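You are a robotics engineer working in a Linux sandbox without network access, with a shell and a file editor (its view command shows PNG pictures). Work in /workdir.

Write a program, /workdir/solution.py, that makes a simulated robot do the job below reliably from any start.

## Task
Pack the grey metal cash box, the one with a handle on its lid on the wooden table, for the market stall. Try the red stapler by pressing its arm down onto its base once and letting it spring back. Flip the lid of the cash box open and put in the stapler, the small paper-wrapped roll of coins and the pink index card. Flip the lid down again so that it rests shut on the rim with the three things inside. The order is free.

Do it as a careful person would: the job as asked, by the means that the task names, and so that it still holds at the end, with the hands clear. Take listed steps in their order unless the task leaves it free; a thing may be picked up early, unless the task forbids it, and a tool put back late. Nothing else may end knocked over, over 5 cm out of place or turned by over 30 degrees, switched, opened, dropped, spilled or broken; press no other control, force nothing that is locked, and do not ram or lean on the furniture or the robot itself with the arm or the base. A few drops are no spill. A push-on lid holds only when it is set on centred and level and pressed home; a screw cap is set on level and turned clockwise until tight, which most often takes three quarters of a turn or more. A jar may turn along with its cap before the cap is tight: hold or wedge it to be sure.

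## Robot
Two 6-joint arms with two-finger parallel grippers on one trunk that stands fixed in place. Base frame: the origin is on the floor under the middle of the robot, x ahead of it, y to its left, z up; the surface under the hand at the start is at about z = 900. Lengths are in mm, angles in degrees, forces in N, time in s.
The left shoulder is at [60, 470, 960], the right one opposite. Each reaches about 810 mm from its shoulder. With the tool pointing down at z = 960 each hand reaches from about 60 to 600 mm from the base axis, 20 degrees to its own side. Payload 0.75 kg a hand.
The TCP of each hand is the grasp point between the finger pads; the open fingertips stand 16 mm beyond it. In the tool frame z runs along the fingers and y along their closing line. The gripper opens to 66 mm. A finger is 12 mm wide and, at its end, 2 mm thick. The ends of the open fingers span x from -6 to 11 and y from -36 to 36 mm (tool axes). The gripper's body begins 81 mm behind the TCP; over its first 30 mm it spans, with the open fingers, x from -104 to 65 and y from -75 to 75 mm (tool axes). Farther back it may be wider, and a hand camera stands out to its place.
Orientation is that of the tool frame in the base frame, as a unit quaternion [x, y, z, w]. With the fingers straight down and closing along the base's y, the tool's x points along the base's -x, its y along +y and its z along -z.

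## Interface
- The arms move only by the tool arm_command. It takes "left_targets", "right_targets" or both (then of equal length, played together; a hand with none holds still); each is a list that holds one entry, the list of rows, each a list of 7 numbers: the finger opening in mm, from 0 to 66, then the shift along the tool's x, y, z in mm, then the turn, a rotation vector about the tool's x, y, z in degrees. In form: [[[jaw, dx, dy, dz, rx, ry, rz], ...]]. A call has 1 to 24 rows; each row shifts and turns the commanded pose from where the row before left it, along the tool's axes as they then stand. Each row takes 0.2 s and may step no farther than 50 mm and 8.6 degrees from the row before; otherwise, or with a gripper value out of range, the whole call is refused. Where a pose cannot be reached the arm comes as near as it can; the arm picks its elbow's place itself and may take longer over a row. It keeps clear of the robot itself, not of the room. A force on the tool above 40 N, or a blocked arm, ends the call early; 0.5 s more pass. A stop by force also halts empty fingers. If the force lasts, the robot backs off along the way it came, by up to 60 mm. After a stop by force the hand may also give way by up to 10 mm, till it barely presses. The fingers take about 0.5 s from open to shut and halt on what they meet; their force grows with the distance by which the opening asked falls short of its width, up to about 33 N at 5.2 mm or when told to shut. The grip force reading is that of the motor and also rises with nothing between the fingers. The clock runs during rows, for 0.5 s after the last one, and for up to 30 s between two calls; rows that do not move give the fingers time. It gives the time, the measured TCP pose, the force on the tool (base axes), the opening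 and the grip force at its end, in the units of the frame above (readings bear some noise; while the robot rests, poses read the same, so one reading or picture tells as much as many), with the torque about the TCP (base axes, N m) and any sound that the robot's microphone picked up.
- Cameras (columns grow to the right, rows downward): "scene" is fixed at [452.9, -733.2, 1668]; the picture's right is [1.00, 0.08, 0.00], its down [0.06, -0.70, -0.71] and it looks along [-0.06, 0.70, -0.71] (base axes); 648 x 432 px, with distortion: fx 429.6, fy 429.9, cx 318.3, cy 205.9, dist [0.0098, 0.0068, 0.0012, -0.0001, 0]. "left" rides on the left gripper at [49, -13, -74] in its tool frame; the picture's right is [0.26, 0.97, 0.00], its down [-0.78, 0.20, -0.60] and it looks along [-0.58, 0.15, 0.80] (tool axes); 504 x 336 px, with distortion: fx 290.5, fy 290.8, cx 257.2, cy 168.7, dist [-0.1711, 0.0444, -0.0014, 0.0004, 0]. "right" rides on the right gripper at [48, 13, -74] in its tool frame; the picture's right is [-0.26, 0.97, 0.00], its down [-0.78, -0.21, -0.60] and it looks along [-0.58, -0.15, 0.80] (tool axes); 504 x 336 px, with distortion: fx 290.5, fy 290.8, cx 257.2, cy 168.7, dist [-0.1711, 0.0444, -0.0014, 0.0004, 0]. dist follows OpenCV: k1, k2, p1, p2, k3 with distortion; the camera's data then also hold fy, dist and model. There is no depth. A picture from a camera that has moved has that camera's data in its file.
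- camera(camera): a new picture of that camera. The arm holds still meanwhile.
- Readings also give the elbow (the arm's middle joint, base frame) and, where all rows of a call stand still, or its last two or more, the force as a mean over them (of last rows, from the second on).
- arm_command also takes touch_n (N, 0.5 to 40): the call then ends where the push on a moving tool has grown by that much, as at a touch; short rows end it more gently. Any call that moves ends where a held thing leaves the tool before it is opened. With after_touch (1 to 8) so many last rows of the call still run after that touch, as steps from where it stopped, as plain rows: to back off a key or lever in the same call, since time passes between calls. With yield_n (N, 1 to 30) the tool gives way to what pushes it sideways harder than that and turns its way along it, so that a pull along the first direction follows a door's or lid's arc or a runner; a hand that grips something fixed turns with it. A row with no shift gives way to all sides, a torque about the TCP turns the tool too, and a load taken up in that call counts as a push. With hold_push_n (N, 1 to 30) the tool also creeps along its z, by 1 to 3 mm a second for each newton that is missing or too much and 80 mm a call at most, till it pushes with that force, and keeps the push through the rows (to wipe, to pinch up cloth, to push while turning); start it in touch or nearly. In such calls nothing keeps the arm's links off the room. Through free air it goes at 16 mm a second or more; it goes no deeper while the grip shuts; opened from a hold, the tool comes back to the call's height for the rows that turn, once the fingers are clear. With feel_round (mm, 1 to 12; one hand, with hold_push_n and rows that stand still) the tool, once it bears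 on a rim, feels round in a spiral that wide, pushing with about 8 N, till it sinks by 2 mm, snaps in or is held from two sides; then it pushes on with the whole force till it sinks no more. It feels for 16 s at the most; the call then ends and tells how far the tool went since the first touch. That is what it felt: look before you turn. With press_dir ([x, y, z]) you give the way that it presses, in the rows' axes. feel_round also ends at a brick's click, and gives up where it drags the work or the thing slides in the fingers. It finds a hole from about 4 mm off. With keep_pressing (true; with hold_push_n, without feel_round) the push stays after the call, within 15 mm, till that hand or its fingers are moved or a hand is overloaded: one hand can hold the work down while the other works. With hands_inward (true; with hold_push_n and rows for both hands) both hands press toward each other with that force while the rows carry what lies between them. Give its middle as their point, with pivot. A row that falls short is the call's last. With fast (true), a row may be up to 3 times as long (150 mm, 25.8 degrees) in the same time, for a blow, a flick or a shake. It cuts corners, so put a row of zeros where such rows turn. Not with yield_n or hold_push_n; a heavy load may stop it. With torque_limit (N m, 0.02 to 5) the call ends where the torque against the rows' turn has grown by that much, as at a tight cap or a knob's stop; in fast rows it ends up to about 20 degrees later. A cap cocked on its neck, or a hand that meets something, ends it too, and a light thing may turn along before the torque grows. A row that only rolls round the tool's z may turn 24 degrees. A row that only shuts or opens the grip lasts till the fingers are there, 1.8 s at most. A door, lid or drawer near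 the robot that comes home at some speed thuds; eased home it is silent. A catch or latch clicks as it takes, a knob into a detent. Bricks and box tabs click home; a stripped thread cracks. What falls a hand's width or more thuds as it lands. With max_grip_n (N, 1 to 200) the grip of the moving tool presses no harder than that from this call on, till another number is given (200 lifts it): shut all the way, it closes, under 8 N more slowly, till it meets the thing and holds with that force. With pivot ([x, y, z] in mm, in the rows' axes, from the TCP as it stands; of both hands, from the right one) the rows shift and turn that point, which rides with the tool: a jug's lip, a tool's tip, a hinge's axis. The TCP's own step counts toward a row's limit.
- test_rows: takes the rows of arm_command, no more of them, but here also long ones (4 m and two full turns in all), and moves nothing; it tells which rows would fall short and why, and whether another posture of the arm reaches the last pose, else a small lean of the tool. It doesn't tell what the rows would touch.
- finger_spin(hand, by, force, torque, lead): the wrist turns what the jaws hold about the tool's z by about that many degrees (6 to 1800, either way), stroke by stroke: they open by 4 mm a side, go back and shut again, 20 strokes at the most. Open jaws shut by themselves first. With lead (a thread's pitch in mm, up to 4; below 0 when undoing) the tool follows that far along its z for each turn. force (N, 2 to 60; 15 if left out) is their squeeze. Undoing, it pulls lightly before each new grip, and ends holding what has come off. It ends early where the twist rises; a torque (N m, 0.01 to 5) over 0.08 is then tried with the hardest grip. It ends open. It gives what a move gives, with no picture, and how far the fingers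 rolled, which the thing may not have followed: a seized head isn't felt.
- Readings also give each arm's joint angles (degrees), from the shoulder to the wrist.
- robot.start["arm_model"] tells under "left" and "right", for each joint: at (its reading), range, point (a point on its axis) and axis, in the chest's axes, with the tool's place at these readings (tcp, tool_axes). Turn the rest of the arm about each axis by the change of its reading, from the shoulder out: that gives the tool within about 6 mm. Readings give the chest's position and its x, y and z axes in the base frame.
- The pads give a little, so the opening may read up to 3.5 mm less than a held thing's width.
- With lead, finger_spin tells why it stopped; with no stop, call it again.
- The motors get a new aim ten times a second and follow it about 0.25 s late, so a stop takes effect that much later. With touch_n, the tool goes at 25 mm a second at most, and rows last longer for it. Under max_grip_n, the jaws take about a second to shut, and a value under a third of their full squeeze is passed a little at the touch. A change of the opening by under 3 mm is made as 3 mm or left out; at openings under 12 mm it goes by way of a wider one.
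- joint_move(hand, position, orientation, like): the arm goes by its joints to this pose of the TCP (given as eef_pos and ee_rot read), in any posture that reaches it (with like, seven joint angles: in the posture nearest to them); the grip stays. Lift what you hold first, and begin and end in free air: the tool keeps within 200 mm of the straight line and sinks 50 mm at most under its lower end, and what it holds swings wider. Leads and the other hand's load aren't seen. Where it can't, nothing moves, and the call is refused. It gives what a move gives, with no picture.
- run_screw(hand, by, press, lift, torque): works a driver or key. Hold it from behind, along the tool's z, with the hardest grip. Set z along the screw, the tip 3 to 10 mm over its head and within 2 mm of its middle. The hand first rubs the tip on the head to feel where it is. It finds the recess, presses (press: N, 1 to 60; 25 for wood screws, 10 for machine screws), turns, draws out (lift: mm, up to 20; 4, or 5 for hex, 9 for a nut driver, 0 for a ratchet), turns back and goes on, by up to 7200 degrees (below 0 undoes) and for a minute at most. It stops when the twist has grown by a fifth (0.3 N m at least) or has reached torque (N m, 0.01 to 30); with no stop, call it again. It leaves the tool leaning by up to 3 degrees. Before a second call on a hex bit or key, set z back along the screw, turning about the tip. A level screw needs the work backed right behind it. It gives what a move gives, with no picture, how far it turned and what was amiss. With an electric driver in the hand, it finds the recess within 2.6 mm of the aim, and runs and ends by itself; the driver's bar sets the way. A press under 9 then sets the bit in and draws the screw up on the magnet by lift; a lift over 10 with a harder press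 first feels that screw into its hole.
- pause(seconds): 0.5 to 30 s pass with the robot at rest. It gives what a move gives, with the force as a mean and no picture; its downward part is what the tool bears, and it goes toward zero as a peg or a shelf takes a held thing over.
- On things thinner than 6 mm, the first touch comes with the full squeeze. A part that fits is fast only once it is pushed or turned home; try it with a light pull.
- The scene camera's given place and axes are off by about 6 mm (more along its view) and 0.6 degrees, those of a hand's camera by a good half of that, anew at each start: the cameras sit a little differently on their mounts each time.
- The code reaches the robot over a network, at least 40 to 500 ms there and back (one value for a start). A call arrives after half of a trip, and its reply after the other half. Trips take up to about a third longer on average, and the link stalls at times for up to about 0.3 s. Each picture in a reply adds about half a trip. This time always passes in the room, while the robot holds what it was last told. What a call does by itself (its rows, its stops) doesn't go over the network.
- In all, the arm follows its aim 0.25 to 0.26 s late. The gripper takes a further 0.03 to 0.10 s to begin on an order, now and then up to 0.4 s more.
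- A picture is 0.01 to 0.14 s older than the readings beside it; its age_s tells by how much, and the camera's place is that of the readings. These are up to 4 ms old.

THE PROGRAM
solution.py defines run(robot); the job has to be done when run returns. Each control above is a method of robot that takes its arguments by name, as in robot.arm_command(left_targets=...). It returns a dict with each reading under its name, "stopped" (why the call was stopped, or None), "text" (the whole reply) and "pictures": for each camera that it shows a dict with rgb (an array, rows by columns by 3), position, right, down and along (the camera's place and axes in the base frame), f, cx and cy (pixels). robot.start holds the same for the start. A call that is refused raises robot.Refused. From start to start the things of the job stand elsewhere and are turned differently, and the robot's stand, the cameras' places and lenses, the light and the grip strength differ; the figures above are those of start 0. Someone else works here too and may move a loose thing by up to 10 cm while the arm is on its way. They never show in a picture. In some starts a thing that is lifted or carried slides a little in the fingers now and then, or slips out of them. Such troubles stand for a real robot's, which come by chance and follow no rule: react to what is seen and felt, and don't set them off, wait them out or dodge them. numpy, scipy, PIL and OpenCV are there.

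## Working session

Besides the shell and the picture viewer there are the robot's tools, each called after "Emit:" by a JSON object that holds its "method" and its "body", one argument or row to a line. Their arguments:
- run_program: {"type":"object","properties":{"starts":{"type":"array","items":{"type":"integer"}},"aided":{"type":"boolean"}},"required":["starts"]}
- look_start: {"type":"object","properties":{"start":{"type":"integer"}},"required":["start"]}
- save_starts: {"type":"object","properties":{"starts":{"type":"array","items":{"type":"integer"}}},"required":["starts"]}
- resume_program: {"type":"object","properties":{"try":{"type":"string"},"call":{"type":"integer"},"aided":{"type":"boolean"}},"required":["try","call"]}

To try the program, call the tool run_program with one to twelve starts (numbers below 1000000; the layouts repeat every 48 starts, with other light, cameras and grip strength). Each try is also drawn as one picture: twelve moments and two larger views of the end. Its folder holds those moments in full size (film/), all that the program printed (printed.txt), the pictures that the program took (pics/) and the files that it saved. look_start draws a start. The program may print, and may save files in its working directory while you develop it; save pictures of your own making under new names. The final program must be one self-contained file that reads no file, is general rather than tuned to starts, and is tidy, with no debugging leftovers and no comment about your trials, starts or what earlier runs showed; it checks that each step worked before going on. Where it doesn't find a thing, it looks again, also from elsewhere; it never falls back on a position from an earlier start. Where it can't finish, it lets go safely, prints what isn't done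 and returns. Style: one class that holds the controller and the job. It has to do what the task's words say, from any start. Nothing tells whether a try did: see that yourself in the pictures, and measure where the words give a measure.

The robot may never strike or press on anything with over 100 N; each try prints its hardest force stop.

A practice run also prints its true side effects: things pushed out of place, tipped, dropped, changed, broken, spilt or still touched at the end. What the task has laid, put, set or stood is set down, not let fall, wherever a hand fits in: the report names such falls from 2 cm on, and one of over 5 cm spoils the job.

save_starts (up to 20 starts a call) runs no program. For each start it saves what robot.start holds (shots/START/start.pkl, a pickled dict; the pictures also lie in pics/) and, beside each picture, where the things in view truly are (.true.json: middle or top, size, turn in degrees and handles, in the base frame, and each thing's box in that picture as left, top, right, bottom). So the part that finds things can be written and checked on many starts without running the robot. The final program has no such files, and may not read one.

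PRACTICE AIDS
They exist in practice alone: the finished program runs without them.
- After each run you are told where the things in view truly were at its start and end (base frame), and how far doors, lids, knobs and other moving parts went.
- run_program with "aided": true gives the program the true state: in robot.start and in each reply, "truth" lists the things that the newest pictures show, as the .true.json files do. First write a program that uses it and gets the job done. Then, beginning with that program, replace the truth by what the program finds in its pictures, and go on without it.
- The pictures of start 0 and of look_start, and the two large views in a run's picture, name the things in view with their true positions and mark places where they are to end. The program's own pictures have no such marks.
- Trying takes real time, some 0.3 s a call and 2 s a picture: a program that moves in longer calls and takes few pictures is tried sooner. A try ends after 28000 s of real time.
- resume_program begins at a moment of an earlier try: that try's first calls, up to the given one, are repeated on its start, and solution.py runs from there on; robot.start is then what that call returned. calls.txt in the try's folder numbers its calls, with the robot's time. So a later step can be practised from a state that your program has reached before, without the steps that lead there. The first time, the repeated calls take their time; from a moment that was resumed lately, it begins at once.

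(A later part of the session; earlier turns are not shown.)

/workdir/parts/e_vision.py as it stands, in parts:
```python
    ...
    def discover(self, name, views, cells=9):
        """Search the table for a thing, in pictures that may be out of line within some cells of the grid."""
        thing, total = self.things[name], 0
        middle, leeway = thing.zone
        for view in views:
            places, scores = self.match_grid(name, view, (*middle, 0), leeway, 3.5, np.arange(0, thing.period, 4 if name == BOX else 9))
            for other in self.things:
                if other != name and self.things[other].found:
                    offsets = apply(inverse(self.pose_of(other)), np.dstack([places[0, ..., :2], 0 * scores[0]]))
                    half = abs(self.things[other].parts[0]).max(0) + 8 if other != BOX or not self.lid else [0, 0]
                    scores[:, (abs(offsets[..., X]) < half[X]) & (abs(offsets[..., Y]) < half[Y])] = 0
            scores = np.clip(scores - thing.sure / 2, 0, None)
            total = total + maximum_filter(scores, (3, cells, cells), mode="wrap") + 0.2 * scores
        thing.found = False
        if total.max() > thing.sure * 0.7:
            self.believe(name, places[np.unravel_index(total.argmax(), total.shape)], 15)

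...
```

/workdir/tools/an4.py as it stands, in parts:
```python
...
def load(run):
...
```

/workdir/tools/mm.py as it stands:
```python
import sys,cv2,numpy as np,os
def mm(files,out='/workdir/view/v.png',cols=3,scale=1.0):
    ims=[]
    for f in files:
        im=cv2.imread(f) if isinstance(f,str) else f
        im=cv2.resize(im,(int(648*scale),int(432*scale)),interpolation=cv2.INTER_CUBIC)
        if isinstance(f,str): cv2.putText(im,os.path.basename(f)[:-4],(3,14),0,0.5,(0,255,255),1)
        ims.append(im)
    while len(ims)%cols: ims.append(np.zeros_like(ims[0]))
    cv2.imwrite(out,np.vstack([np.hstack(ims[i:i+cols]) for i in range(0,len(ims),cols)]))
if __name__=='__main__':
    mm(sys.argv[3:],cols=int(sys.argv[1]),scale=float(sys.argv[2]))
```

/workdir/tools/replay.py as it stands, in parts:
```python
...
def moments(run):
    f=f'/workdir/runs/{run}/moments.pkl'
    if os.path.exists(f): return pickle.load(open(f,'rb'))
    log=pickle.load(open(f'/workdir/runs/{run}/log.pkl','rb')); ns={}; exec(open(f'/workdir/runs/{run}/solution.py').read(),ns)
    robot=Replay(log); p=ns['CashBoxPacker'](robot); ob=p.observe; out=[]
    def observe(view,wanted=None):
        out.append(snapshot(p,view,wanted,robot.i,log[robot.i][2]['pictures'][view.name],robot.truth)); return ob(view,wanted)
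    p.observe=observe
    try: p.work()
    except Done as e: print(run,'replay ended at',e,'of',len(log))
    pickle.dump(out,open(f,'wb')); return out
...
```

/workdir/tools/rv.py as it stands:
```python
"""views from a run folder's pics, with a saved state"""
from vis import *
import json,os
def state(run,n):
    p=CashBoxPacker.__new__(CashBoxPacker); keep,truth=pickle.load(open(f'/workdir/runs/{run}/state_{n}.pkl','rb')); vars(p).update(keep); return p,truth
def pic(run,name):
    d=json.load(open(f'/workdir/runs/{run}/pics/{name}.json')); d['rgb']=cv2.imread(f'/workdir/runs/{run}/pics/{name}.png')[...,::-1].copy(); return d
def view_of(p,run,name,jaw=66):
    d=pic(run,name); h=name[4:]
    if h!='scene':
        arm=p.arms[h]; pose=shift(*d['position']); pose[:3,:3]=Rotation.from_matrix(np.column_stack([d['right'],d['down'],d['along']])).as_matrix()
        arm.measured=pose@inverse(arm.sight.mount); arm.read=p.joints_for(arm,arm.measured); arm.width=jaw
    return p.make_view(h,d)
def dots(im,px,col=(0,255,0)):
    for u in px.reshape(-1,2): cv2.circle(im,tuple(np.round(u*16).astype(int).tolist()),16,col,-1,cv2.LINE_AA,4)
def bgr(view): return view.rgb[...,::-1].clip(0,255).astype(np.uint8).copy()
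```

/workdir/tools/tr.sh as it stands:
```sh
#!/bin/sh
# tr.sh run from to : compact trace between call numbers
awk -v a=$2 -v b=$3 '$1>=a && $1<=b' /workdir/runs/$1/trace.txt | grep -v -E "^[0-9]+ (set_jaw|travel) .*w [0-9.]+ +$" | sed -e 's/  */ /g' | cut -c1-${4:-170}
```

Emit:
{"method": "run_program", "body": {
  "starts": [22,39,12,0,25,43,15,36,9,44,17,3],
  "aided": true
}}

```text
start 22: the program ran to its end; ended at 571 s after 286 calls; force stops 0; side effects: none; picture: runs/039_start22/film.png
truly, at the start (base frame, mm): stapler arm middle [367.0, -149.0, 941.0], turned to -0.0 degrees (shut 0.0, open 9.0); cash box lid middle [607.0, -276.0, 976.0], turned to -0.0 degrees (shut 0.0, open 105.0); stapler middle [367.0, -148.0, 916.0], turned -70.0 degrees; cash box middle [607.0, -278.0, 926.0], turned 173.0 degrees; coin roll middle [358.0, -332.0, 912.0], turned -96.0 degrees; index card middle [349.0, 98.0, 901.0], turned 6.0 degrees; rubber stamp middle [350.0, -576.0, 939.0], turned 90.0 degrees; bulb box middle [624.0, 735.0, 1005.0], turned -92.0 degrees
truly, at the end (base frame, mm): cash box lid middle [611.0, -279.0, 976.0], turned to -0.0 degrees (shut 0.0, open 105.0); cash box middle [611.0, -281.0, 926.0], turned 172.0 degrees; index card middle [578.0, -288.0, 905.0], turned -97.0 degrees; rubber stamp middle [350.0, -576.0, 939.0], turned 90.0 degrees
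truly, parts that move: stapler arm turns from 0 (shut) to 9 (open) degrees: -0 at the start, -0 to 9 on the way, -0 at the end; cash box lid turns from 0 (shut) to 105 (open) degrees: -0 at the start, -0 to 105 on the way, -0 at the end; badge press ram slides from 0 (shut) to 75 (open) mm: -0 at the start, -0 to -0 on the way, -0 at the end; binding punch punch lever turns from 0 (shut) to 70 (open) degrees: -0 at the start, -0 to -0 on the way, -0 at the end; badge press hand lever turns from 0 (shut) to 85 (open) degrees: -0 at the start, -0 to -0 on the way, -0 at the end; safe one key slides from 0 (shut) to 2 (open) mm: -0 at the start, -0 to -0 on the way, -0 at the end; safe three key slides from 0 (shut) to 2 (open) mm: -0 at the start, -0 to -0 on the way, -0 at the end; safe two key slides from 0 (shut) to 2 (open) mm: -0 at the start, -0 to -0 on the way, -0 at the end
Could not yet open the lid: the lid did not come up.
Could not yet open the lid: the lid did not come up.
Could not yet open the lid: the lid did not come up.
Could not yet open the lid: the lid did not come up.
calls 287 t 571 cpu 45

start 39: the program ran to its end; ended at 595 s after 335 calls; force stops 1, the hardest at 42 N; side effects: none; picture: runs/039_start39/film.png
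truly, at the start (base frame, mm): stapler arm middle [486.0, 223.0, 941.0], turned to -0.0 degrees (shut 0.0, open 9.0); cash box lid middle [519.0, 56.0, 976.0], turned to -0.0 degrees (shut 0.0, open 105.0); stapler middle [485.0, 223.0, 916.0], turned 1.0 degrees; cash box middle [519.0, 54.0, 926.0], turned -171.0 degrees; coin roll middle [494.0, -145.0, 912.0], turned -127.0 degrees; index card middle [445.0, 318.0, 901.0], turned -27.0 degrees; postal scale tare button middle [434.0, -615.0, 919.0], slid to -0.0 (shut 0.0, open 2.0); microwave door middle [106.0, -658.0, 1001.0], turned to 0.0 degrees (shut 0.0, open 100.0); postal scale middle [520.0, -560.0, 909.0], turned -90.0 degrees; rubber stamp middle [450.0, -235.0, 939.0], turned 90.0 degrees
truly, at the end (base frame, mm): cash box lid middle [502.0, 78.0, 976.0], turned to -0.0 degrees (shut 0.0, open 105.0); cash box middle [502.0, 76.0, 926.0], turned -178.0 degrees; microwave door middle [106.0, -658.0, 1001.0], turned to 0.0 degrees (shut 0.0, open 100.0); postal scale tare button middle [434.0, -615.0, 919.0], slid to -0.0 (shut 0.0, open 2.0); postal scale middle [520.0, -560.0, 909.0], turned -90.0 degrees; rubber stamp middle [450.0, -235.0, 939.0], turned 90.0 degrees
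truly, parts that move: stapler arm turns from 0 (shut) to 9 (open) degrees: -0 at the start, -0 to 9 on the way, -0 at the end; cash box lid turns from 0 (shut) to 105 (open) degrees: -0 at the start, -0 to 105 on the way, -0 at the end; postal scale tare button slides from 0 (shut) to 2 (open) mm: -0 at the start, -0 to -0 on the way, -0 at the end; microwave door turns from 0 (shut) to 100 (open) degrees: 0 at the start, 0 to 0 on the way, 0 at the end; badge press ram slides from 0 (shut) to 75 (open) mm: -0 at the start, -0 to -0 on the way, -0 at the end; binding punch punch lever turns from 0 (shut) to 70 (open) degrees: -0 at the start, -0 to -0 on the way, -0 at the end; safe one key slides from 0 (shut) to 2 (open) mm: -0 at the start, -0 to -0 on the way, -0 at the end; safe two key slides from 0 (shut) to 2 (open) mm: -0 at the start, -0 to -0 on the way, -0 at the end
Could not yet try the stapler: the stapler has been moved.
Could not yet try the stapler: the stapler has been moved.
Could not yet open the lid: the coin roll has been moved.
calls 336 t 595 cpu 51

start 12: the program ran to its end; ended at 229 s after 105 calls; force stops 0; side effects: none; picture: runs/039_start12/film.png
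truly, at the start (base frame, mm): stapler arm middle [351.0, 100.0, 941.0], turned to -0.0 degrees (shut 0.0, open 9.0); cash box lid middle [494.0, -119.0, 976.0], turned to -0.0 degrees (shut 0.0, open 105.0); stapler middle [352.0, 99.0, 916.0], turned 132.0 degrees; cash box middle [492.0, -119.0, 926.0], turned 90.0 degrees; coin roll middle [357.0, -175.0, 912.0], turned 151.0 degrees; index card middle [383.0, 277.0, 901.0], turned -164.0 degrees; rubber stamp middle [350.0, -380.0, 939.0], turned 90.0 degrees; postal scale middle [420.0, -710.0, 909.0], turned -90.0 degrees; postal scale tare button middle [334.0, -765.0, 919.0], slid to -0.0 (shut 0.0, open 2.0); badge press ram middle [705.0, -310.0, 1046.0], slid to -0.0 (shut 0.0, open 75.0)
truly, at the end (base frame, mm): stapler arm middle [351.0, 100.0, 941.0], turned to -0.0 degrees (shut 0.0, open 9.0); cash box lid middle [494.0, -119.0, 976.0], turned to -0.0 degrees (shut 0.0, open 105.0); stapler middle [352.0, 99.0, 916.0], turned 132.0 degrees; cash box middle [492.0, -119.0, 926.0], turned 90.0 degrees; coin roll middle [357.0, -175.0, 912.0], turned 151.0 degrees; index card middle [383.0, 277.0, 901.0], turned -164.0 degrees; rubber stamp middle [350.0, -380.0, 939.0], turned 90.0 degrees; badge press ram middle [705.0, -310.0, 1046.0], slid to -0.0 (shut 0.0, open 75.0)
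truly, parts that move: stapler arm turns from 0 (shut) to 9 (open) degrees: -0 at the start, -0 to -0 on the way, -0 at the end; cash box lid turns from 0 (shut) to 105 (open) degrees: -0 at the start, -0 to -0 on the way, -0 at the end; postal scale tare button slides from 0 (shut) to 2 (open) mm: -0 at the start, -0 to -0 on the way, -0 at the end; badge press ram slides from 0 (shut) to 75 (open) mm: -0 at the start, -0 to -0 on the way, -0 at the end; badge press hand lever turns from 0 (shut) to 85 (open) degrees: -0 at the start, -0 to -0 on the way, -0 at the end; binding punch punch lever turns from 0 (shut) to 70 (open) degrees: -0 at the start, -0 to -0 on the way, -0 at the end
Could not yet try the stapler: the stapler has been moved.
Could not yet try the stapler: the stapler has been moved.
Could not yet try the stapler: the stapler has been moved.
Could not yet try the stapler: the stapler has been moved.
Could not yet try the stapler: the stapler has been moved.
Could not yet try the stapler: the stapler has been moved.
Could not yet try the stapler: the stapler has been moved.
Could not yet try the stapler: the stapler has been moved.
enough setbacks

start 0: the program ran to its end; ended at 524 s after 275 calls; force stops 0; side effects: none; picture: runs/039_start0/film.png
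truly, at the start (base frame, mm): stapler arm middle [383.0, -23.0, 941.0], turned to -0.0 degrees (shut 0.0, open 9.0); cash box lid middle [549.0, -227.0, 976.0], turned to -0.0 degrees (shut 0.0, open 105.0); stapler middle [382.0, -22.0, 916.0], turned -33.0 degrees; cash box middle [549.0, -229.0, 926.0], turned -177.0 degrees; coin roll middle [319.0, -398.0, 912.0], turned -97.0 degrees; index card middle [384.0, 185.0, 901.0], turned 127.0 degrees; rubber stamp middle [350.0, -480.0, 939.0], turned 90.0 degrees; postal scale middle [420.0, -710.0, 909.0], turned -90.0 degrees; postal scale tare button middle [334.0, -765.0, 919.0], slid to -0.0 (shut 0.0, open 2.0); badge press ram middle [705.0, -410.0, 1046.0], slid to -0.0 (shut 0.0, open 75.0)
truly, at the end (base frame, mm): stapler arm middle [505.0, -197.0, 947.0], turned to -0.0 degrees (shut 0.0, open 9.0); cash box lid middle [517.0, -218.0, 976.0], turned to -0.0 degrees (shut 0.0, open 105.0); stapler middle [506.0, -199.0, 922.0], turned 155.0 degrees; cash box middle [517.0, -221.0, 926.0], turned 174.0 degrees; index card middle [500.0, -239.0, 905.0], turned 4.0 degrees; rubber stamp middle [350.0, -480.0, 939.0], turned 90.0 degrees; postal scale middle [420.0, -710.0, 909.0], turned -90.0 degrees; postal scale tare button middle [334.0, -765.0, 919.0], slid to -0.0 (shut 0.0, open 2.0); badge press ram middle [705.0, -410.0, 1046.0], slid to -0.0 (shut 0.0, open 75.0)
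truly, parts that move: stapler arm turns from 0 (shut) to 9 (open) degrees: -0 at the start, -0 to 9 on the way, -0 at the end; cash box lid turns from 0 (shut) to 105 (open) degrees: -0 at the start, -0 to 105 on the way, -0 at the end; postal scale tare button slides from 0 (shut) to 2 (open) mm: -0 at the start, -0 to -0 on the way, -0 at the end; badge press ram slides from 0 (shut) to 75 (open) mm: -0 at the start, -0 to -0 on the way, -0 at the end; binding punch punch lever turns from 0 (shut) to 70 (open) degrees: -0 at the start, -0 to -0 on the way, -0 at the end; badge press hand lever turns from 0 (shut) to 85 (open) degrees: -0 at the start, -0 to -0 on the way, -0 at the end
Could not yet open the lid: the lid did not come up.
calls 276 t 523 cpu 34

start 25: the program ran to its end; ended at 820 s after 401 calls; force stops 1, the hardest at 46 N; side effects: none; picture: runs/039_start25/film.png
truly, at the start (base frame, mm): stapler arm middle [509.0, 29.0, 941.0], turned to -0.0 degrees (shut 0.0, open 9.0); cash box lid middle [630.0, -207.0, 976.0], turned to -0.0 degrees (shut 0.0, open 105.0); stapler middle [508.0, 29.0, 916.0], turned -5.0 degrees; cash box middle [628.0, -207.0, 926.0], turned 78.0 degrees; coin roll middle [466.0, -213.0, 912.0], turned 85.0 degrees; index card middle [502.0, 160.0, 901.0], turned -74.0 degrees; rubber stamp middle [450.0, -468.0, 939.0], turned 90.0 degrees
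truly, at the end (base frame, mm): cash box lid middle [625.0, -201.0, 976.0], turned to -0.0 degrees (shut 0.0, open 105.0); cash box middle [623.0, -200.0, 926.0], turned 80.0 degrees; index card middle [628.0, -132.0, 906.0], turned -1.0 degrees; rubber stamp middle [450.0, -468.0, 939.0], turned 90.0 degrees
truly, parts that move: stapler arm turns from 0 (shut) to 9 (open) degrees: -0 at the start, -0 to 9 on the way, -0 at the end; cash box lid turns from 0 (shut) to 105 (open) degrees: -0 at the start, -0 to 105 on the way, -0 at the end; binding punch punch lever turns from 0 (shut) to 70 (open) degrees: -0 at the start, -0 to -0 on the way, -0 at the end; safe one key slides from 0 (shut) to 2 (open) mm: -0 at the start, -0 to -0 on the way, -0 at the end; safe two key slides from 0 (shut) to 2 (open) mm: -0 at the start, -0 to -0 on the way, -0 at the end; safe three key slides from 0 (shut) to 2 (open) mm: -0 at the start, -0 to -0 on the way, -0 at the end; safe five key slides from 0 (shut) to 2 (open) mm: -0 at the start, -0 to -0 on the way, -0 at the end; safe six key slides from 0 (shut) to 2 (open) mm: -0 at the start, -0 to -0 on the way, -0 at the end
Could not yet open the lid: the coin roll does not show where it was.
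Could not yet open the lid: the lid did not come up.
Could not yet put the index card in: the card cannot be taken from where it lies.
calls 402 t 820 cpu 53

start 43: the program ran to its end; ended at 173 s after 72 calls; force stops 0; side effects: none; picture: runs/039_start43/film.png
truly, at the start (base frame, mm): stapler arm middle [358.0, 65.0, 941.0], turned to -0.0 degrees (shut 0.0, open 9.0); cash box lid middle [525.0, -130.0, 976.0], turned to -0.0 degrees (shut 0.0, open 105.0); stapler middle [358.0, 64.0, 916.0], turned 100.0 degrees; cash box middle [527.0, -130.0, 926.0], turned -94.0 degrees; coin roll middle [328.0, -144.0, 912.0], turned -51.0 degrees; index card middle [355.0, 237.0, 901.0], turned -39.0 degrees; rubber stamp middle [350.0, -377.0, 939.0], turned 90.0 degrees; postal scale middle [420.0, -710.0, 909.0], turned -90.0 degrees; postal scale tare button middle [334.0, -765.0, 919.0], slid to -0.0 (shut 0.0, open 2.0)
truly, at the end (base frame, mm): stapler arm middle [358.0, 65.0, 941.0], turned to -0.0 degrees (shut 0.0, open 9.0); cash box lid middle [525.0, -130.0, 976.0], turned to -0.0 degrees (shut 0.0, open 105.0); stapler middle [358.0, 64.0, 916.0], turned 100.0 degrees; cash box middle [527.0, -130.0, 926.0], turned -94.0 degrees; coin roll middle [328.0, -144.0, 912.0], turned -51.0 degrees; index card middle [355.0, 237.0, 901.0], turned -39.0 degrees; rubber stamp middle [350.0, -377.0, 939.0], turned 90.0 degrees
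truly, parts that move: stapler arm turns from 0 (shut) to 9 (open) degrees: -0 at the start, -0 to -0 on the way, -0 at the end; cash box lid turns from 0 (shut) to 105 (open) degrees: -0 at the start, -0 to -0 on the way, -0 at the end; postal scale tare button slides from 0 (shut) to 2 (open) mm: -0 at the start, -0 to -0 on the way, -0 at the end; badge press ram slides from 0 (shut) to 75 (open) mm: -0 at the start, -0 to -0 on the way, -0 at the end; badge press hand lever turns from 0 (shut) to 85 (open) degrees: -0 at the start, -0 to -0 on the way, -0 at the end
Could not yet try the stapler: the stapler has been moved.
Could not yet try the stapler: the stapler has been moved.
Could not yet try the stapler: the stapler has been moved.
Could not yet try the stapler: the stapler has been moved.
Could not yet try the stapler: the stapler has been moved.
Could not yet try the stapler: the stapler has been moved.
Could not yet try the stapler: the stapler has been moved.
Could not yet try the stapler: the stapler has been moved.
enough setbacks

start 15: the program ran to its end; ended at 463 s after 238 calls; force stops 0; side effects: none; picture: runs/039_start15/film.png
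truly, at the start (base frame, mm): stapler arm middle [408.0, 57.0, 941.0], turned to -0.0 degrees (shut 0.0, open 9.0); cash box lid middle [497.0, -247.0, 976.0], turned to -0.0 degrees (shut 0.0, open 105.0); stapler middle [409.0, 58.0, 916.0], turned -154.0 degrees; cash box middle [499.0, -247.0, 926.0], turned -88.0 degrees; coin roll middle [357.0, -110.0, 912.0], turned -44.0 degrees; index card middle [353.0, 213.0, 901.0], turned 164.0 degrees; rubber stamp middle [350.0, -384.0, 939.0], turned 90.0 degrees; postal scale middle [420.0, -710.0, 909.0], turned -90.0 degrees; postal scale tare button middle [334.0, -765.0, 919.0], slid to -0.0 (shut 0.0, open 2.0); badge press ram middle [705.0, -314.0, 1046.0], slid to -0.0 (shut 0.0, open 75.0)
truly, at the end (base frame, mm): stapler arm middle [501.0, -269.0, 946.0], turned to -0.0 degrees (shut 0.0, open 9.0); cash box lid middle [516.0, -242.0, 976.0], turned to -0.0 degrees (shut 0.0, open 105.0); stapler middle [502.0, -267.0, 921.0], turned -76.0 degrees; cash box middle [519.0, -242.0, 926.0], turned -91.0 degrees; index card middle [549.0, -215.0, 905.0], turned 97.0 degrees; rubber stamp middle [350.0, -384.0, 939.0], turned 90.0 degrees; badge press ram middle [705.0, -314.0, 1046.0], slid to -0.0 (shut 0.0, open 75.0); badge press hand lever middle [791.0, -344.0, 1213.0], turned to -0.0 degrees (shut 0.0, open 85.0); badge press middle [750.0, -314.0, 995.0], turned -90.0 degrees
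truly, parts that move: stapler arm turns from 0 (shut) to 9 (open) degrees: -0 at the start, -0 to 9 on the way, -0 at the end; cash box lid turns from 0 (shut) to 105 (open) degrees: -0 at the start, -0 to 105 on the way, -0 at the end; postal scale tare button slides from 0 (shut) to 2 (open) mm: -0 at the start, -0 to -0 on the way, -0 at the end; badge press ram slides from 0 (shut) to 75 (open) mm: -0 at the start, -0 to -0 on the way, -0 at the end; badge press hand lever turns from 0 (shut) to 85 (open) degrees: -0 at the start, -0 to -0 on the way, -0 at the end; binding punch punch lever turns from 0 (shut) to 70 (open) degrees: -0 at the start, -0 to -0 on the way, -0 at the end
Could not yet open the lid: the lid did not come up.
Could not yet put the index card in: the index card has been moved.
Could not yet put the stapler in: the stapler has been moved.
Could not yet put the cash box back in its place: the cash box cannot be turned.
Could not yet put the cash box back in its place: the cash box cannot be turned.
Could not yet put the cash box back in its place: the cash box cannot be turned.
Could not yet put the cash box back in its place: the cash box cannot be turned.
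Could not yet put the cash box back in its place: the cash box cannot be turned.
enough setbacks

start 36: the program ran to its end; ended at 344 s after 178 calls; force stops 8, the hardest at 43 N; side effects: none; picture: runs/039_start36/film.png
truly, at the start (base frame, mm): stapler arm middle [380.0, 168.0, 941.0], turned to -0.0 degrees (shut 0.0, open 9.0); cash box lid middle [399.0, -38.0, 976.0], turned to -0.0 degrees (shut 0.0, open 105.0); stapler middle [381.0, 167.0, 916.0], turned 153.0 degrees; cash box middle [400.0, -36.0, 926.0], turned -20.0 degrees; coin roll middle [422.0, -263.0, 912.0], turned -140.0 degrees; index card middle [379.0, 309.0, 901.0], turned 47.0 degrees; postal scale middle [420.0, -610.0, 909.0], turned -90.0 degrees; postal scale tare button middle [334.0, -665.0, 919.0], slid to -0.0 (shut 0.0, open 2.0); rubber stamp middle [350.0, -273.0, 939.0], turned 90.0 degrees; microwave door middle [6.0, -708.0, 1001.0], turned to 0.0 degrees (shut 0.0, open 100.0)
truly, at the end (base frame, mm): stapler arm middle [386.0, 163.0, 941.0], turned to -0.0 degrees (shut 0.0, open 9.0); cash box lid middle [399.0, -38.0, 976.0], turned to -0.0 degrees (shut 0.0, open 105.0); stapler middle [387.0, 162.0, 916.0], turned 153.0 degrees; cash box middle [400.0, -36.0, 926.0], turned -20.0 degrees; coin roll middle [422.0, -263.0, 912.0], turned -140.0 degrees; index card middle [379.0, 309.0, 901.0], turned 47.0 degrees; rubber stamp middle [350.0, -273.0, 939.0], turned 90.0 degrees; postal scale middle [420.0, -610.0, 909.0], turned -90.0 degrees; postal scale tare button middle [334.0, -665.0, 919.0], slid to -0.0 (shut 0.0, open 2.0); binding punch middle [675.0, 307.0, 942.0], turned -90.0 degrees; microwave door middle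 [6.0, -708.0, 1001.0], turned to 0.0 degrees (shut 0.0, open 100.0)
truly, parts that move: stapler arm turns from 0 (shut) to 9 (open) degrees: -0 at the start, -0 to 3.6 on the way, -0 at the end; cash box lid turns from 0 (shut) to 105 (open) degrees: -0 at the start, -0 to -0 on the way, -0 at the end; postal scale tare button slides from 0 (shut) to 2 (open) mm: -0 at the start, -0 to -0 on the way, -0 at the end; microwave door turns from 0 (shut) to 100 (open) degrees: 0 at the start, 0 to 0 on the way, 0 at the end; badge press ram slides from 0 (shut) to 75 (open) mm: -0 at the start, -0 to -0 on the way, -0 at the end; badge press hand lever turns from 0 (shut) to 85 (open) degrees: -0 at the start, -0 to -0 on the way, -0 at the end
Could not yet try the stapler: the stapler's arm did not go down onto its base.
Could not yet try the stapler: the stapler's arm did not go down onto its base.
Could not yet try the stapler: the stapler's arm did not go down onto its base.
Could not yet try the stapler: the stapler's arm did not go down onto its base.
Could not yet try the stapler: the stapler's arm did not go down onto its base.
Could not yet try the stapler: the stapler's arm did not go down onto its base.
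Could not yet try the stapler: the stapler's arm did not go down onto its base.
Could not yet try the stapler: the stapler's arm did not go down onto its base.
enough setbacks

start 9: the program ran to its end; ended at 641 s after 341 calls; force stops 0; side effects: none; picture: runs/039_start9/film.png
truly, at the start (base frame, mm): stapler arm middle [367.0, 32.0, 941.0], turned to -0.0 degrees (shut 0.0, open 9.0); cash box lid middle [594.0, -106.0, 976.0], turned to -0.0 degrees (shut 0.0, open 105.0); stapler middle [367.0, 33.0, 916.0], turned -87.0 degrees; cash box middle [594.0, -108.0, 926.0], turned 170.0 degrees; coin roll middle [347.0, -165.0, 912.0], turned 142.0 degrees; index card middle [392.0, 183.0, 901.0], turned -6.0 degrees; rubber stamp middle [350.0, -380.0, 939.0], turned 90.0 degrees; postal scale middle [420.0, -610.0, 909.0], turned -90.0 degrees; postal scale tare button middle [334.0, -665.0, 919.0], slid to -0.0 (shut 0.0, open 2.0); badge press ram middle [705.0, -310.0, 1046.0], slid to -0.0 (shut 0.0, open 75.0)
truly, at the end (base frame, mm): stapler arm middle [567.0, -97.0, 946.0], turned to -0.0 degrees (shut 0.0, open 9.0); cash box lid middle [592.0, -113.0, 976.0], turned to -0.0 degrees (shut 0.0, open 105.0); stapler middle [569.0, -97.0, 921.0], turned 150.0 degrees; cash box middle [592.0, -115.0, 926.0], turned 169.0 degrees; coin roll middle [527.0, -135.0, 916.0], turned 153.0 degrees; index card middle [647.0, -113.0, 906.0], turned -100.0 degrees; rubber stamp middle [350.0, -380.0, 939.0], turned 90.0 degrees; postal scale tare button middle [334.0, -665.0, 919.0], slid to -0.0 (shut 0.0, open 2.0); postal scale middle [420.0, -610.0, 909.0], turned -90.0 degrees; microwave door middle [6.0, -708.0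, 1001.0], turned to 0.0 degrees (shut 0.0, open 100.0)
truly, parts that move: stapler arm turns from 0 (shut) to 9 (open) degrees: -0 at the start, -0 to 9 on the way, -0 at the end; cash box lid turns from 0 (shut) to 105 (open) degrees: -0 at the start, -0 to 105 on the way, -0 at the end; postal scale tare button slides from 0 (shut) to 2 (open) mm: -0 at the start, -0 to -0 on the way, -0 at the end; badge press ram slides from 0 (shut) to 75 (open) mm: -0 at the start, -0 to -0 on the way, 0 at the end; badge press hand lever turns from 0 (shut) to 85 (open) degrees: -0 at the start, -0 to -0 on the way, -0 at the end; safe three key slides from 0 (shut) to 2 (open) mm: -0 at the start, -0 to -0 on the way, -0 at the end; safe two key slides from 0 (shut) to 2 (open) mm: -0 at the start, -0 to -0 on the way, -0 at the end; safe one key slides from 0 (shut) to 2 (open) mm: -0 at the start, -0 to -0 on the way, -0 at the end
Could not yet try the stapler: the stapler's arm did not go down onto its base.
Could not yet open the lid: the lid did not come up.
Could not yet open the lid: the lid did not come up.
calls 342 t 641 cpu 42

start 44: the program ran to its end; ended at 573 s after 305 calls; force stops 0; side effects: none; picture: runs/039_start44/film.png
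truly, at the start (base frame, mm): stapler arm middle [492.0, 131.0, 941.0], turned to -0.0 degrees (shut 0.0, open 9.0); cash box lid middle [640.0, -208.0, 976.0], turned to -0.0 degrees (shut 0.0, open 105.0); stapler middle [491.0, 132.0, 916.0], turned -51.0 degrees; cash box middle [642.0, -208.0, 926.0], turned -95.0 degrees; coin roll middle [484.0, -138.0, 912.0], turned 84.0 degrees; index card middle [508.0, 272.0, 901.0], turned 88.0 degrees; rubber stamp middle [450.0, -382.0, 939.0], turned 90.0 degrees; postal scale middle [520.0, -710.0, 909.0], turned -90.0 degrees; microwave door middle [106.0, -808.0, 1001.0], turned to 0.0 degrees (shut 0.0, open 100.0)
truly, at the end (base frame, mm): stapler arm middle [591.0, -266.0, 947.0], turned to -0.0 degrees (shut 0.0, open 9.0); cash box lid middle [607.0, -214.0, 976.0], turned to -0.0 degrees (shut 0.0, open 105.0); stapler middle [593.0, -265.0, 922.0], turned -157.0 degrees; cash box middle [609.0, -214.0, 926.0], turned -106.0 degrees; index card middle [627.0, -210.0, 905.0], turned 59.0 degrees; rubber stamp middle [450.0, -382.0, 939.0], turned 90.0 degrees; postal scale tare button middle [434.0, -765.0, 919.0], slid to -0.0 (shut 0.0, open 2.0); postal scale middle [520.0, -710.0, 909.0], turned -90.0 degrees; microwave door middle [106.0, -808.0, 1001.0], turned to 0.0 degrees (shut 0.0, open 100.0)
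truly, parts that move: stapler arm turns from 0 (shut) to 9 (open) degrees: -0 at the start, -0 to 9 on the way, -0 at the end; cash box lid turns from 0 (shut) to 105 (open) degrees: -0 at the start, -0 to 103.6 on the way, -0 at the end; microwave door turns from 0 (shut) to 100 (open) degrees: 0 at the start, 0 to 0 on the way, 0 at the end; binding punch punch lever turns from 0 (shut) to 70 (open) degrees: -0 at the start, -0 to -0 on the way, -0 at the end; badge press ram slides from 0 (shut) to 75 (open) mm: -0 at the start, -0 to -0 on the way, 0 at the end; badge press hand lever turns from 0 (shut) to 85 (open) degrees: -0 at the start, -0 to -0 on the way, -0 at the end; safe one key slides from 0 (shut) to 2 (open) mm: -0 at the start, -0 to -0 on the way, -0 at the end; postal scale tare button slides from 0 (shut) to 2 (open) mm: -0 at the start, -0 to -0 on the way, -0 at the end
Could not yet open the lid: the lid did not come up.
Could not yet open the lid: the lid did not stay open.
calls 306 t 572 cpu 41

start 17: the program ran to its end; ended at 500 s after 289 calls; force stops 1, the hardest at 47 N; side effects: none; picture: runs/039_start17/film.png
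truly, at the start (base frame, mm): stapler arm middle [454.0, 243.0, 941.0], turned to -0.0 degrees (shut 0.0, open 9.0); cash box lid middle [460.0, 54.0, 976.0], turned to -0.0 degrees (shut 0.0, open 105.0); stapler middle [453.0, 243.0, 916.0], turned -20.0 degrees; cash box middle [459.0, 56.0, 926.0], turned 14.0 degrees; coin roll middle [427.0, -137.0, 912.0], turned 17.0 degrees; index card middle [417.0, 398.0, 901.0], turned 22.0 degrees; postal scale tare button middle [384.0, -615.0, 919.0], slid to -0.0 (shut 0.0, open 2.0); postal scale middle [470.0, -560.0, 909.0], turned -90.0 degrees; microwave door middle [56.0, -658.0, 1001.0], turned to 0.0 degrees (shut 0.0, open 100.0); rubber stamp middle [400.0, -217.0, 939.0], turned 90.0 degrees; outgoing parcel middle [500.0, -800.0, 934.0], turned 90.0 degrees
truly, at the end (base frame, mm): cash box lid middle [459.0, 51.0, 976.0], turned to -0.0 degrees (shut 0.0, open 105.0); cash box middle [458.0, 53.0, 926.0], turned 15.0 degrees; postal scale tare button middle [384.0, -615.0, 919.0], slid to -0.0 (shut 0.0, open 2.0); postal scale middle [470.0, -560.0, 909.0], turned -90.0 degrees; microwave door middle [56.0, -658.0, 1001.0], turned to 0.0 degrees (shut 0.0, open 100.0); rubber stamp middle [400.0, -217.0, 939.0], turned 90.0 degrees; outgoing parcel middle [500.0, -800.0, 934.0], turned 90.0 degrees
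truly, parts that move: stapler arm turns from 0 (shut) to 9 (open) degrees: -0 at the start, -0 to 9 on the way, -0 at the end; cash box lid turns from 0 (shut) to 105 (open) degrees: -0 at the start, -0 to 105 on the way, -0 at the end; postal scale tare button slides from 0 (shut) to 2 (open) mm: -0 at the start, -0 to -0 on the way, -0 at the end; microwave door turns from 0 (shut) to 100 (open) degrees: 0 at the start, 0 to 0 on the way, 0 at the end; badge press ram slides from 0 (shut) to 75 (open) mm: -0 at the start, -0 to -0 on the way, -0 at the end; binding punch punch lever turns from 0 (shut) to 70 (open) degrees: -0 at the start, -0 to -0 on the way, -0 at the end; badge press hand lever turns from 0 (shut) to 85 (open) degrees: -0 at the start, -0 to -0 on the way, -0 at the end; safe one key slides from 0 (shut) to 2 (open) mm: -0 at the start, -0 to -0 on the way, -0 at the end
Could not yet open the lid: the coin roll has been moved.
Could not yet put the coin roll in: the coin roll has been moved.
Could not yet put the coin roll in: the coin roll has been moved.
calls 290 t 499 cpu 46

start 3: the program ran to its end; ended at 171 s after 80 calls; force stops 0; side effects: none; picture: runs/039_start3/film.png
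truly, at the start (base frame, mm): stapler arm middle [422.0, 94.0, 941.0], turned to -0.0 degrees (shut 0.0, open 9.0); cash box lid middle [558.0, -80.0, 976.0], turned to -0.0 degrees (shut 0.0, open 105.0); stapler middle [421.0, 94.0, 916.0], turned -3.0 degrees; cash box middle [560.0, -80.0, 926.0], turned -90.0 degrees; coin roll middle [449.0, -129.0, 912.0], turned -90.0 degrees; index card middle [460.0, 256.0, 901.0], turned 44.0 degrees; rubber stamp middle [400.0, -330.0, 939.0], turned 90.0 degrees; postal scale tare button middle [384.0, -615.0, 919.0], slid to -0.0 (shut 0.0, open 2.0); postal scale middle [470.0, -560.0, 909.0], turned -90.0 degrees; microwave door middle [56.0, -658.0, 1001.0], turned to 0.0 degrees (shut 0.0, open 100.0); outgoing parcel middle [500.0, -800.0, 934.0], turned 90.0 degrees
truly, at the end (base frame, mm): stapler arm middle [422.0, 94.0, 941.0], turned to -0.0 degrees (shut 0.0, open 9.0); cash box lid middle [558.0, -80.0, 976.0], turned to -0.0 degrees (shut 0.0, open 105.0); stapler middle [421.0, 94.0, 916.0], turned -3.0 degrees; cash box middle [560.0, -80.0, 926.0], turned -90.0 degrees; coin roll middle [449.0, -129.0, 912.0], turned -90.0 degrees; index card middle [460.0, 256.0, 901.0], turned 44.0 degrees; rubber stamp middle [400.0, -330.0, 939.0], turned 90.0 degrees; postal scale tare button middle [384.0, -615.0, 919.0], slid to -0.0 (shut 0.0, open 2.0); postal scale middle [470.0, -560.0, 909.0], turned -90.0 degrees; microwave door middle [56.0, -658.0, 1001.0], turned to 0.0 degrees (shut 0.0, open 100.0); outgoing parcel middle [500.0, -800.0, 934.0], turned 90.0 degrees
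truly, parts that move: stapler arm turns from 0 (shut) to 9 (open) degrees: -0 at the start, -0 to -0 on the way, -0 at the end; cash box lid turns from 0 (shut) to 105 (open) degrees: -0 at the start, -0 to -0 on the way, -0 at the end; postal scale tare button slides from 0 (shut) to 2 (open) mm: -0 at the start, -0 to -0 on the way, -0 at the end; microwave door turns from 0 (shut) to 100 (open) degrees: 0 at the start, 0 to 0 on the way, 0 at the end; badge press ram slides from 0 (shut) to 75 (open) mm: -0 at the start, -0 to -0 on the way, -0 at the end; binding punch punch lever turns from 0 (shut) to 70 (open) degrees: -0 at the start, -0 to -0 on the way, -0 at the end; badge press hand lever turns from 0 (shut) to 85 (open) degrees: -0 at the start, -0 to -0 on the way, -0 at the end
Could not yet try the stapler: the stapler has been moved.
Could not yet try the stapler: the stapler has been moved.
Could not yet try the stapler: the stapler has been moved.
Could not yet try the stapler: the stapler has been moved.
Could not yet try the stapler: the stapler has been moved.
Could not yet try the stapler: the stapler has been moved.
Could not yet try the stapler: the stapler has been moved.
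Could not yet try the stapler: the stapler has been moved.
enough setbacks
```

```bash
cd /workdir; for r in 12 43 3; do echo == $r; sh tools/tr.sh 039_start$r 10 45 130 | grep -v -E "recover|inspect|lid_shows|SETBACK"; done; echo == 36; sh tools/tr.sh 039_start36 14 62 130
```

```text
== 12
14 edge 288.7, card inside 94.4 true 93.0
16 see r cash box False cash[ 1.5 -0.3 179.9] lid 0.0
18 see r cash box False cash[ 1.3 -0.2 179.9] lid 0.0
20 see r cash box False cash[ 1.3 -0.4 179.9] lid 0.0
22 see r cash box True cash[ 1.2 -0.5 179.9] lid 0.0
22 >> survey t=37 cpu=7 real=52
36 edge 285.7, card inside 92.8 true 93.0
38 see r cash box True cash[ -1.5 0.5 -179.8] lid 0.0
40 see r cash box False cash[ -1.9 0.5 -179.8] lid 0.0
40 >> try_stapler t=79 cpu=14 real=109
43 see l stapler True cash[ -2.6 1.7 -179.7] stap[-6.1 1.2 0.1] lid 0.0
== 43
14 edge 284.7, card inside 66.7 true 65.0
16 see r cash box False cash[-3.6 -3.2 -0.2] lid 0.0
18 see r cash box False cash[-3.6 -2.8 -0.1] lid 0.0
18 >> try_stapler t=32 cpu=6 real=49
21 see l stapler True stap[-5.1 -2.3 0.5] cash[-3.7 -2.3 0.2] lid 0.0
23 see l stapler True stap[-19.2 -90.2 -52.3] cash[-4. -1.5 -0.1] lid 0.0
24 glide l [ 357 22 1041] e [ 1 -1 -4] F [ 0 0 -9] el58 w 66.0 
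27 see r cash box True cash[-4.2 -0.1 -0. ] lid 0.0
27 >> try_stapler t=55 cpu=8 real=77
29 see r stapler True stap[-2.8 -3.6 -0.8] cash[-5.7 -2.2 -0.3] lid 0.0
30 glide r [ 291 -67 1066] e [0 0 0] F [-12 -17 -10] el58 w 66.0 
32 see r cash box True cash[-6.3 -2.1 -0.1] lid 0.0
32 >> try_stapler t=69 cpu=9 real=95
35 see l stapler True stap[-6.3 -2.8 0.4] cash[-5.8 -2.6 0.1] lid 0.0
37 see l stapler True stap[-20.8 -91.5 -52.8] cash[-6.3 -2.8 -0.2] lid 0.0
38 glide l [ 355 22 1039] e [ 1 0 -4] F [ 1 -3 -7] el60 w 66.0 
41 see r cash box True cash[-6. -1.8 -0.2] lid 0.0
41 >> try_stapler t=92 cpu=11 real=123
43 see r stapler True stap[-2.2 -3.3 -1.2] cash[-5.7 -2.4 -0.5] lid 0.0
44 glide r [ 289 -66 1061] e [ 0 -1 0] F [-11 -17 -10] el58 w 66.0 
== 3
14 edge 340.6, card inside 119.5 true 120.0
14 >> try_stapler t=23 cpu=4 real=37
18 see l stapler True cash[0.7 2.9 0.5] stap[-0.6 1.8 1. ] lid 0.0
22 see l stapler True cash[0.7 2.9 0.5] stap[-70.2 38.4 -50. ] lid 0.0
23 glide l [ 364 99 1044] e [0 0 0] F [-15 18 -10] el59 w 66.0 
25 see l cash box True cash[-0.3 3.4 0.1] lid 0.0
25 >> try_stapler t=51 cpu=6 real=69
27 see l stapler True cash[-0.1 3.3 0. ] stap[-1.1 1.4 0.5] lid 0.0
28 glide l [ 306 172 1065] e [-1 -1 -2] F [-1 0 -9] el82 w 66.0 
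31 see r cash box True cash[-1.8 2.6 0.2] lid 0.0
31 >> try_stapler t=68 cpu=7 real=91
35 see l stapler True cash[-1.8 2.2 0.1] stap[-1.8 1.4 0.7] lid 0.0
40 see l stapler True cash[-1.8 2.3 0.1] stap[-71.4 38.5 -51. ] lid 0.0
41 glide l [ 361 98 1041] e [-2 -1 -2] F [-13 17 -11] el60 w 66.0 
43 see l cash box True cash[-2.6 1.5 0.2] lid 0.0
43 >> try_stapler t=93 cpu=9 real=122
45 see l stapler True cash[-2.5 1.9 -0.1] stap[-2.4 1.8 0.7] lid 0.0
== 36
14 edge 288.9, card inside 89.1 true 89.0
14 >> try_stapler t=26 cpu=4 real=40
18 see l stapler True stap[ 4.9 -2.7 -178.5] cash[-2.8 2.2 0.3] lid 0.0
21 see l stapler True stap[ 6.5 -3.4 -178.2] cash[-3.1 2.4 0.4] lid 0.0
23 glide l [343 185 977] e [ 0 1 -1] F [ 2 -1 6] el93 w 14.0 
24 glide l [343 186 969] e [ 0 1 -1] F [ 2 -1 7] el94 w 14.0 
25 glide l [343 185 962] e [0 1 0] F [ 0 -1 9] el95 w 14.0 
26 glide l [343 185 962] e [0 1 6] F [ 3 -2 22] el96 w 14.0 
27 glide l [344 185 961] e [ 1 1 11] F [ 0 0 28] el96 w 14.0 arm1.2 
28 glide l [344 185 960] e [ 1 0 16] F [ 0 0 34] el97 w 14.0 arm2.2 
29 glide l [344 185 962] e [0 0 0] F [-4 3 4] el97 w 14.3 stap[382,166,916,153,0] arm-0.0 stopped in row 3 (left hand): the force 
30 glide l [ 345 185 1011] e [2 0 5] F [ 2 -1 -8] el89 w 14.0 
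30 << SETBACK try_stapler the stapler's arm did not go down onto its base
30 >> recover t=63 cpu=5 real=84
32 glide l [ 345 185 1055] e [1 0 2] F [ 1 -2 -7] el81 w 30.2 
32 >> inspect t=67 cpu=5 real=88
35 see l cash box True cash[-0.1 -3.1 0.1] lid 0.0
35 >> try_stapler t=73 cpu=7 real=97
37 see l stapler True stap[ 7.3 -5.4 -177.7] cash[-0.7 -2.8 0.6] lid 0.0
41 see l stapler True stap[ 8.1 -5.8 -178.1] cash[-0.8 -2.6 0.9] lid 0.0
43 glide l [347 180 979] e [ 1 -1 1] F [ 0 -1 6] el92 w 13.8 
45 glide l [346 182 969] e [ 0 1 -1] F [ 1 -1 7] el94 w 13.8 
46 glide l [346 182 963] e [0 1 1] F [ 5 -5 14] el95 w 13.8 
47 glide l [346 182 963] e [0 1 7] F [ 3 -2 22] el95 w 13.8 
48 glide l [347 181 962] e [ 1 0 12] F [ 0 -1 28] el95 w 13.8 arm1.1 
49 glide l [347 181 962] e [ 2 0 18] F [ 2 -1 34] el96 w 13.8 arm2.4 
50 glide l [347 181 963] e [0 0 0] F [-5 3 3] el96 w 13.8 arm-0.0 stopped in row 3 (left hand): the force on the tool passed i
51 glide l [ 346 181 1007] e [0 0 1] F [ 2 -1 -9] el88 w 13.8 
51 << SETBACK try_stapler the stapler's arm did not go down onto its base
51 >> recover t=102 cpu=7 real=134
53 glide l [ 347 181 1051] e [2 0 3] F [ 2 -3 -8] el81 w 29.9 
53 >> inspect t=106 cpu=7 real=138
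56 see l cash box True cash[-0.3 -3.5 0.2] lid 0.0
56 >> try_stapler t=113 cpu=9 real=147
58 see l stapler True stap[ 8.2 -6.4 -177.7] cash[-0.6 -3.3 0.7] lid 0.0
62 see l stapler True stap[ 9.1 -6.7 -178.2] cash[-0.7 -3.1 1. ] lid 0.0
```

```bash
cd /workdir; ls runs/039_start43/pics | head -30 | tr '\n' ' '; cat > tools/calls.py <<'E'
"""calls.py cols scale run:call ... -> view/v.png of the pictures taken at these calls"""
import sys,pickle,cv2,numpy as np
from mm import mm
ims=[]; logs={}
for a in sys.argv[3:]:
    run,calls=a.split(':'); log=logs.get(run) or pickle.load(open(f'/workdir/runs/{run}/log.pkl','rb')); logs={run:log}
    for c in map(int,calls.split(',')):
        name,k,r=log[c]; im=np.ascontiguousarray(np.asarray(r['pictures'][k['camera']]['rgb'],np.uint8)[...,::-1]); cv2.putText(im,f'{run[9:]}:{c}',(3,14),0,0.5,(0,255,255),1); ims.append(im)
mm(ims,cols=int(sys.argv[1]),scale=float(sys.argv[2]))
E
cd tools; python3 calls.py 3 0.8 039_start43:21,23 039_start3:22 039_start36:18,21 039_start12:16,22,38,40
```

```text
000_left.json 000_left.png 000_right.json 000_right.png 000_scene.json 000_scene.png 003_scene.json 003_scene.png 005_left.json 005_left.png 008_left.json 008_left.png 012_right.json 012_right.png 015_right.json 015_right.png 017_right.json 017_right.png 020_right.json 020_right.png 022_right.json 022_right.png 026_left.json 026_left.png 029_left.json 029_left.png 034_right.json 034_right.png 037_right.json 037_right.png 
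```

View /workdir/view/v.png

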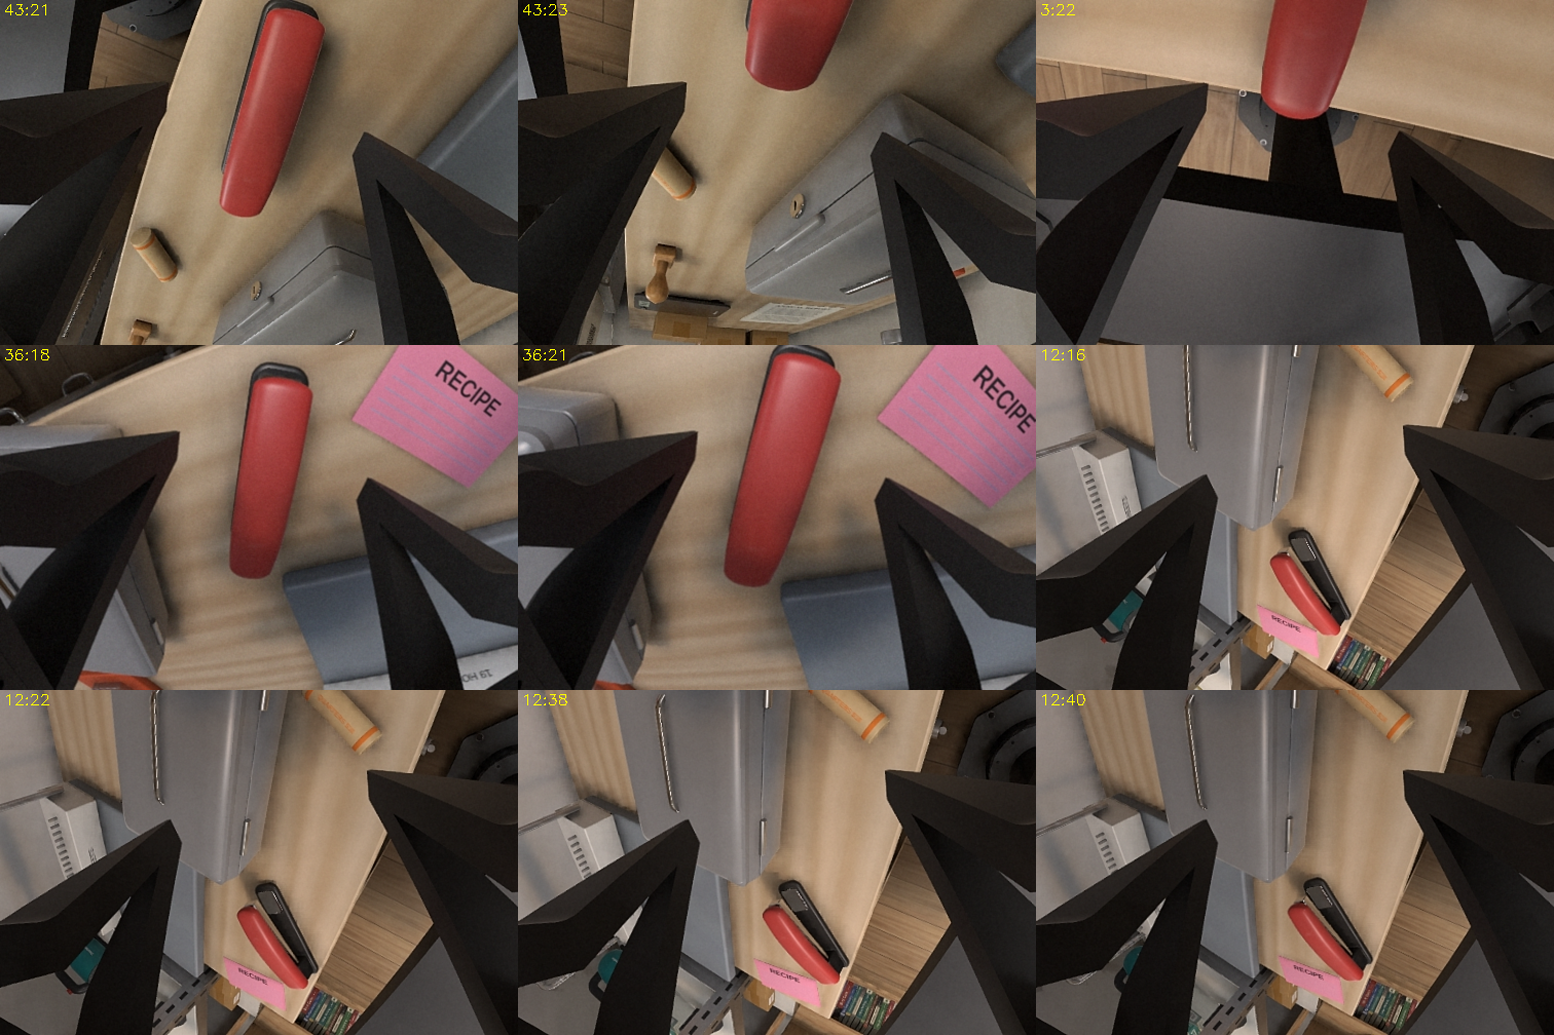

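```bash
cd /workdir/tools; rm -f ../runs/03[678]*/state_*.pkl; export OMP_NUM_THREADS=1; ls ../runs | grep 039 | xargs -P2 -n1 timeout 500 python3 replay.py 2>&1 | tail -30
```

```text
Could not yet try the stapler: the stapler's arm did not go down onto its base.
Could not yet try the stapler: the stapler's arm did not go down onto its base.
Could not yet try the stapler: the stapler's arm did not go down onto its base.
Could not yet try the stapler: the stapler's arm did not go down onto its base.
Could not yet try the stapler: the stapler's arm did not go down onto its base.
Could not yet try the stapler: the stapler's arm did not go down onto its base.
Could not yet try the stapler: the stapler's arm did not go down onto its base.
039_start36 replay ended at 179 of 179
039_start36 23
Could not yet try the stapler: the stapler has been moved.
Could not yet try the stapler: the stapler has been moved.
Could not yet try the stapler: the stapler has been moved.
Could not yet try the stapler: the stapler has been moved.
Could not yet try the stapler: the stapler has been moved.
Could not yet try the stapler: the stapler has been moved.
Could not yet try the stapler: the stapler has been moved.
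Could not yet try the stapler: the stapler has been moved.
039_start43 replay ended at 73 of 73
039_start43 21
Could not yet try the stapler: the stapler has been moved.
Could not yet try the stapler: the stapler has been moved.
Could not yet open the lid: the coin roll has been moved.
039_start39 55
Could not yet open the lid: the lid did not come up.
Could not yet open the lid: the lid did not stay open.
039_start44 48
Could not yet try the stapler: the stapler's arm did not go down onto its base.
Could not yet open the lid: the lid did not come up.
Could not yet open the lid: the lid did not come up.
039_start9 48
```

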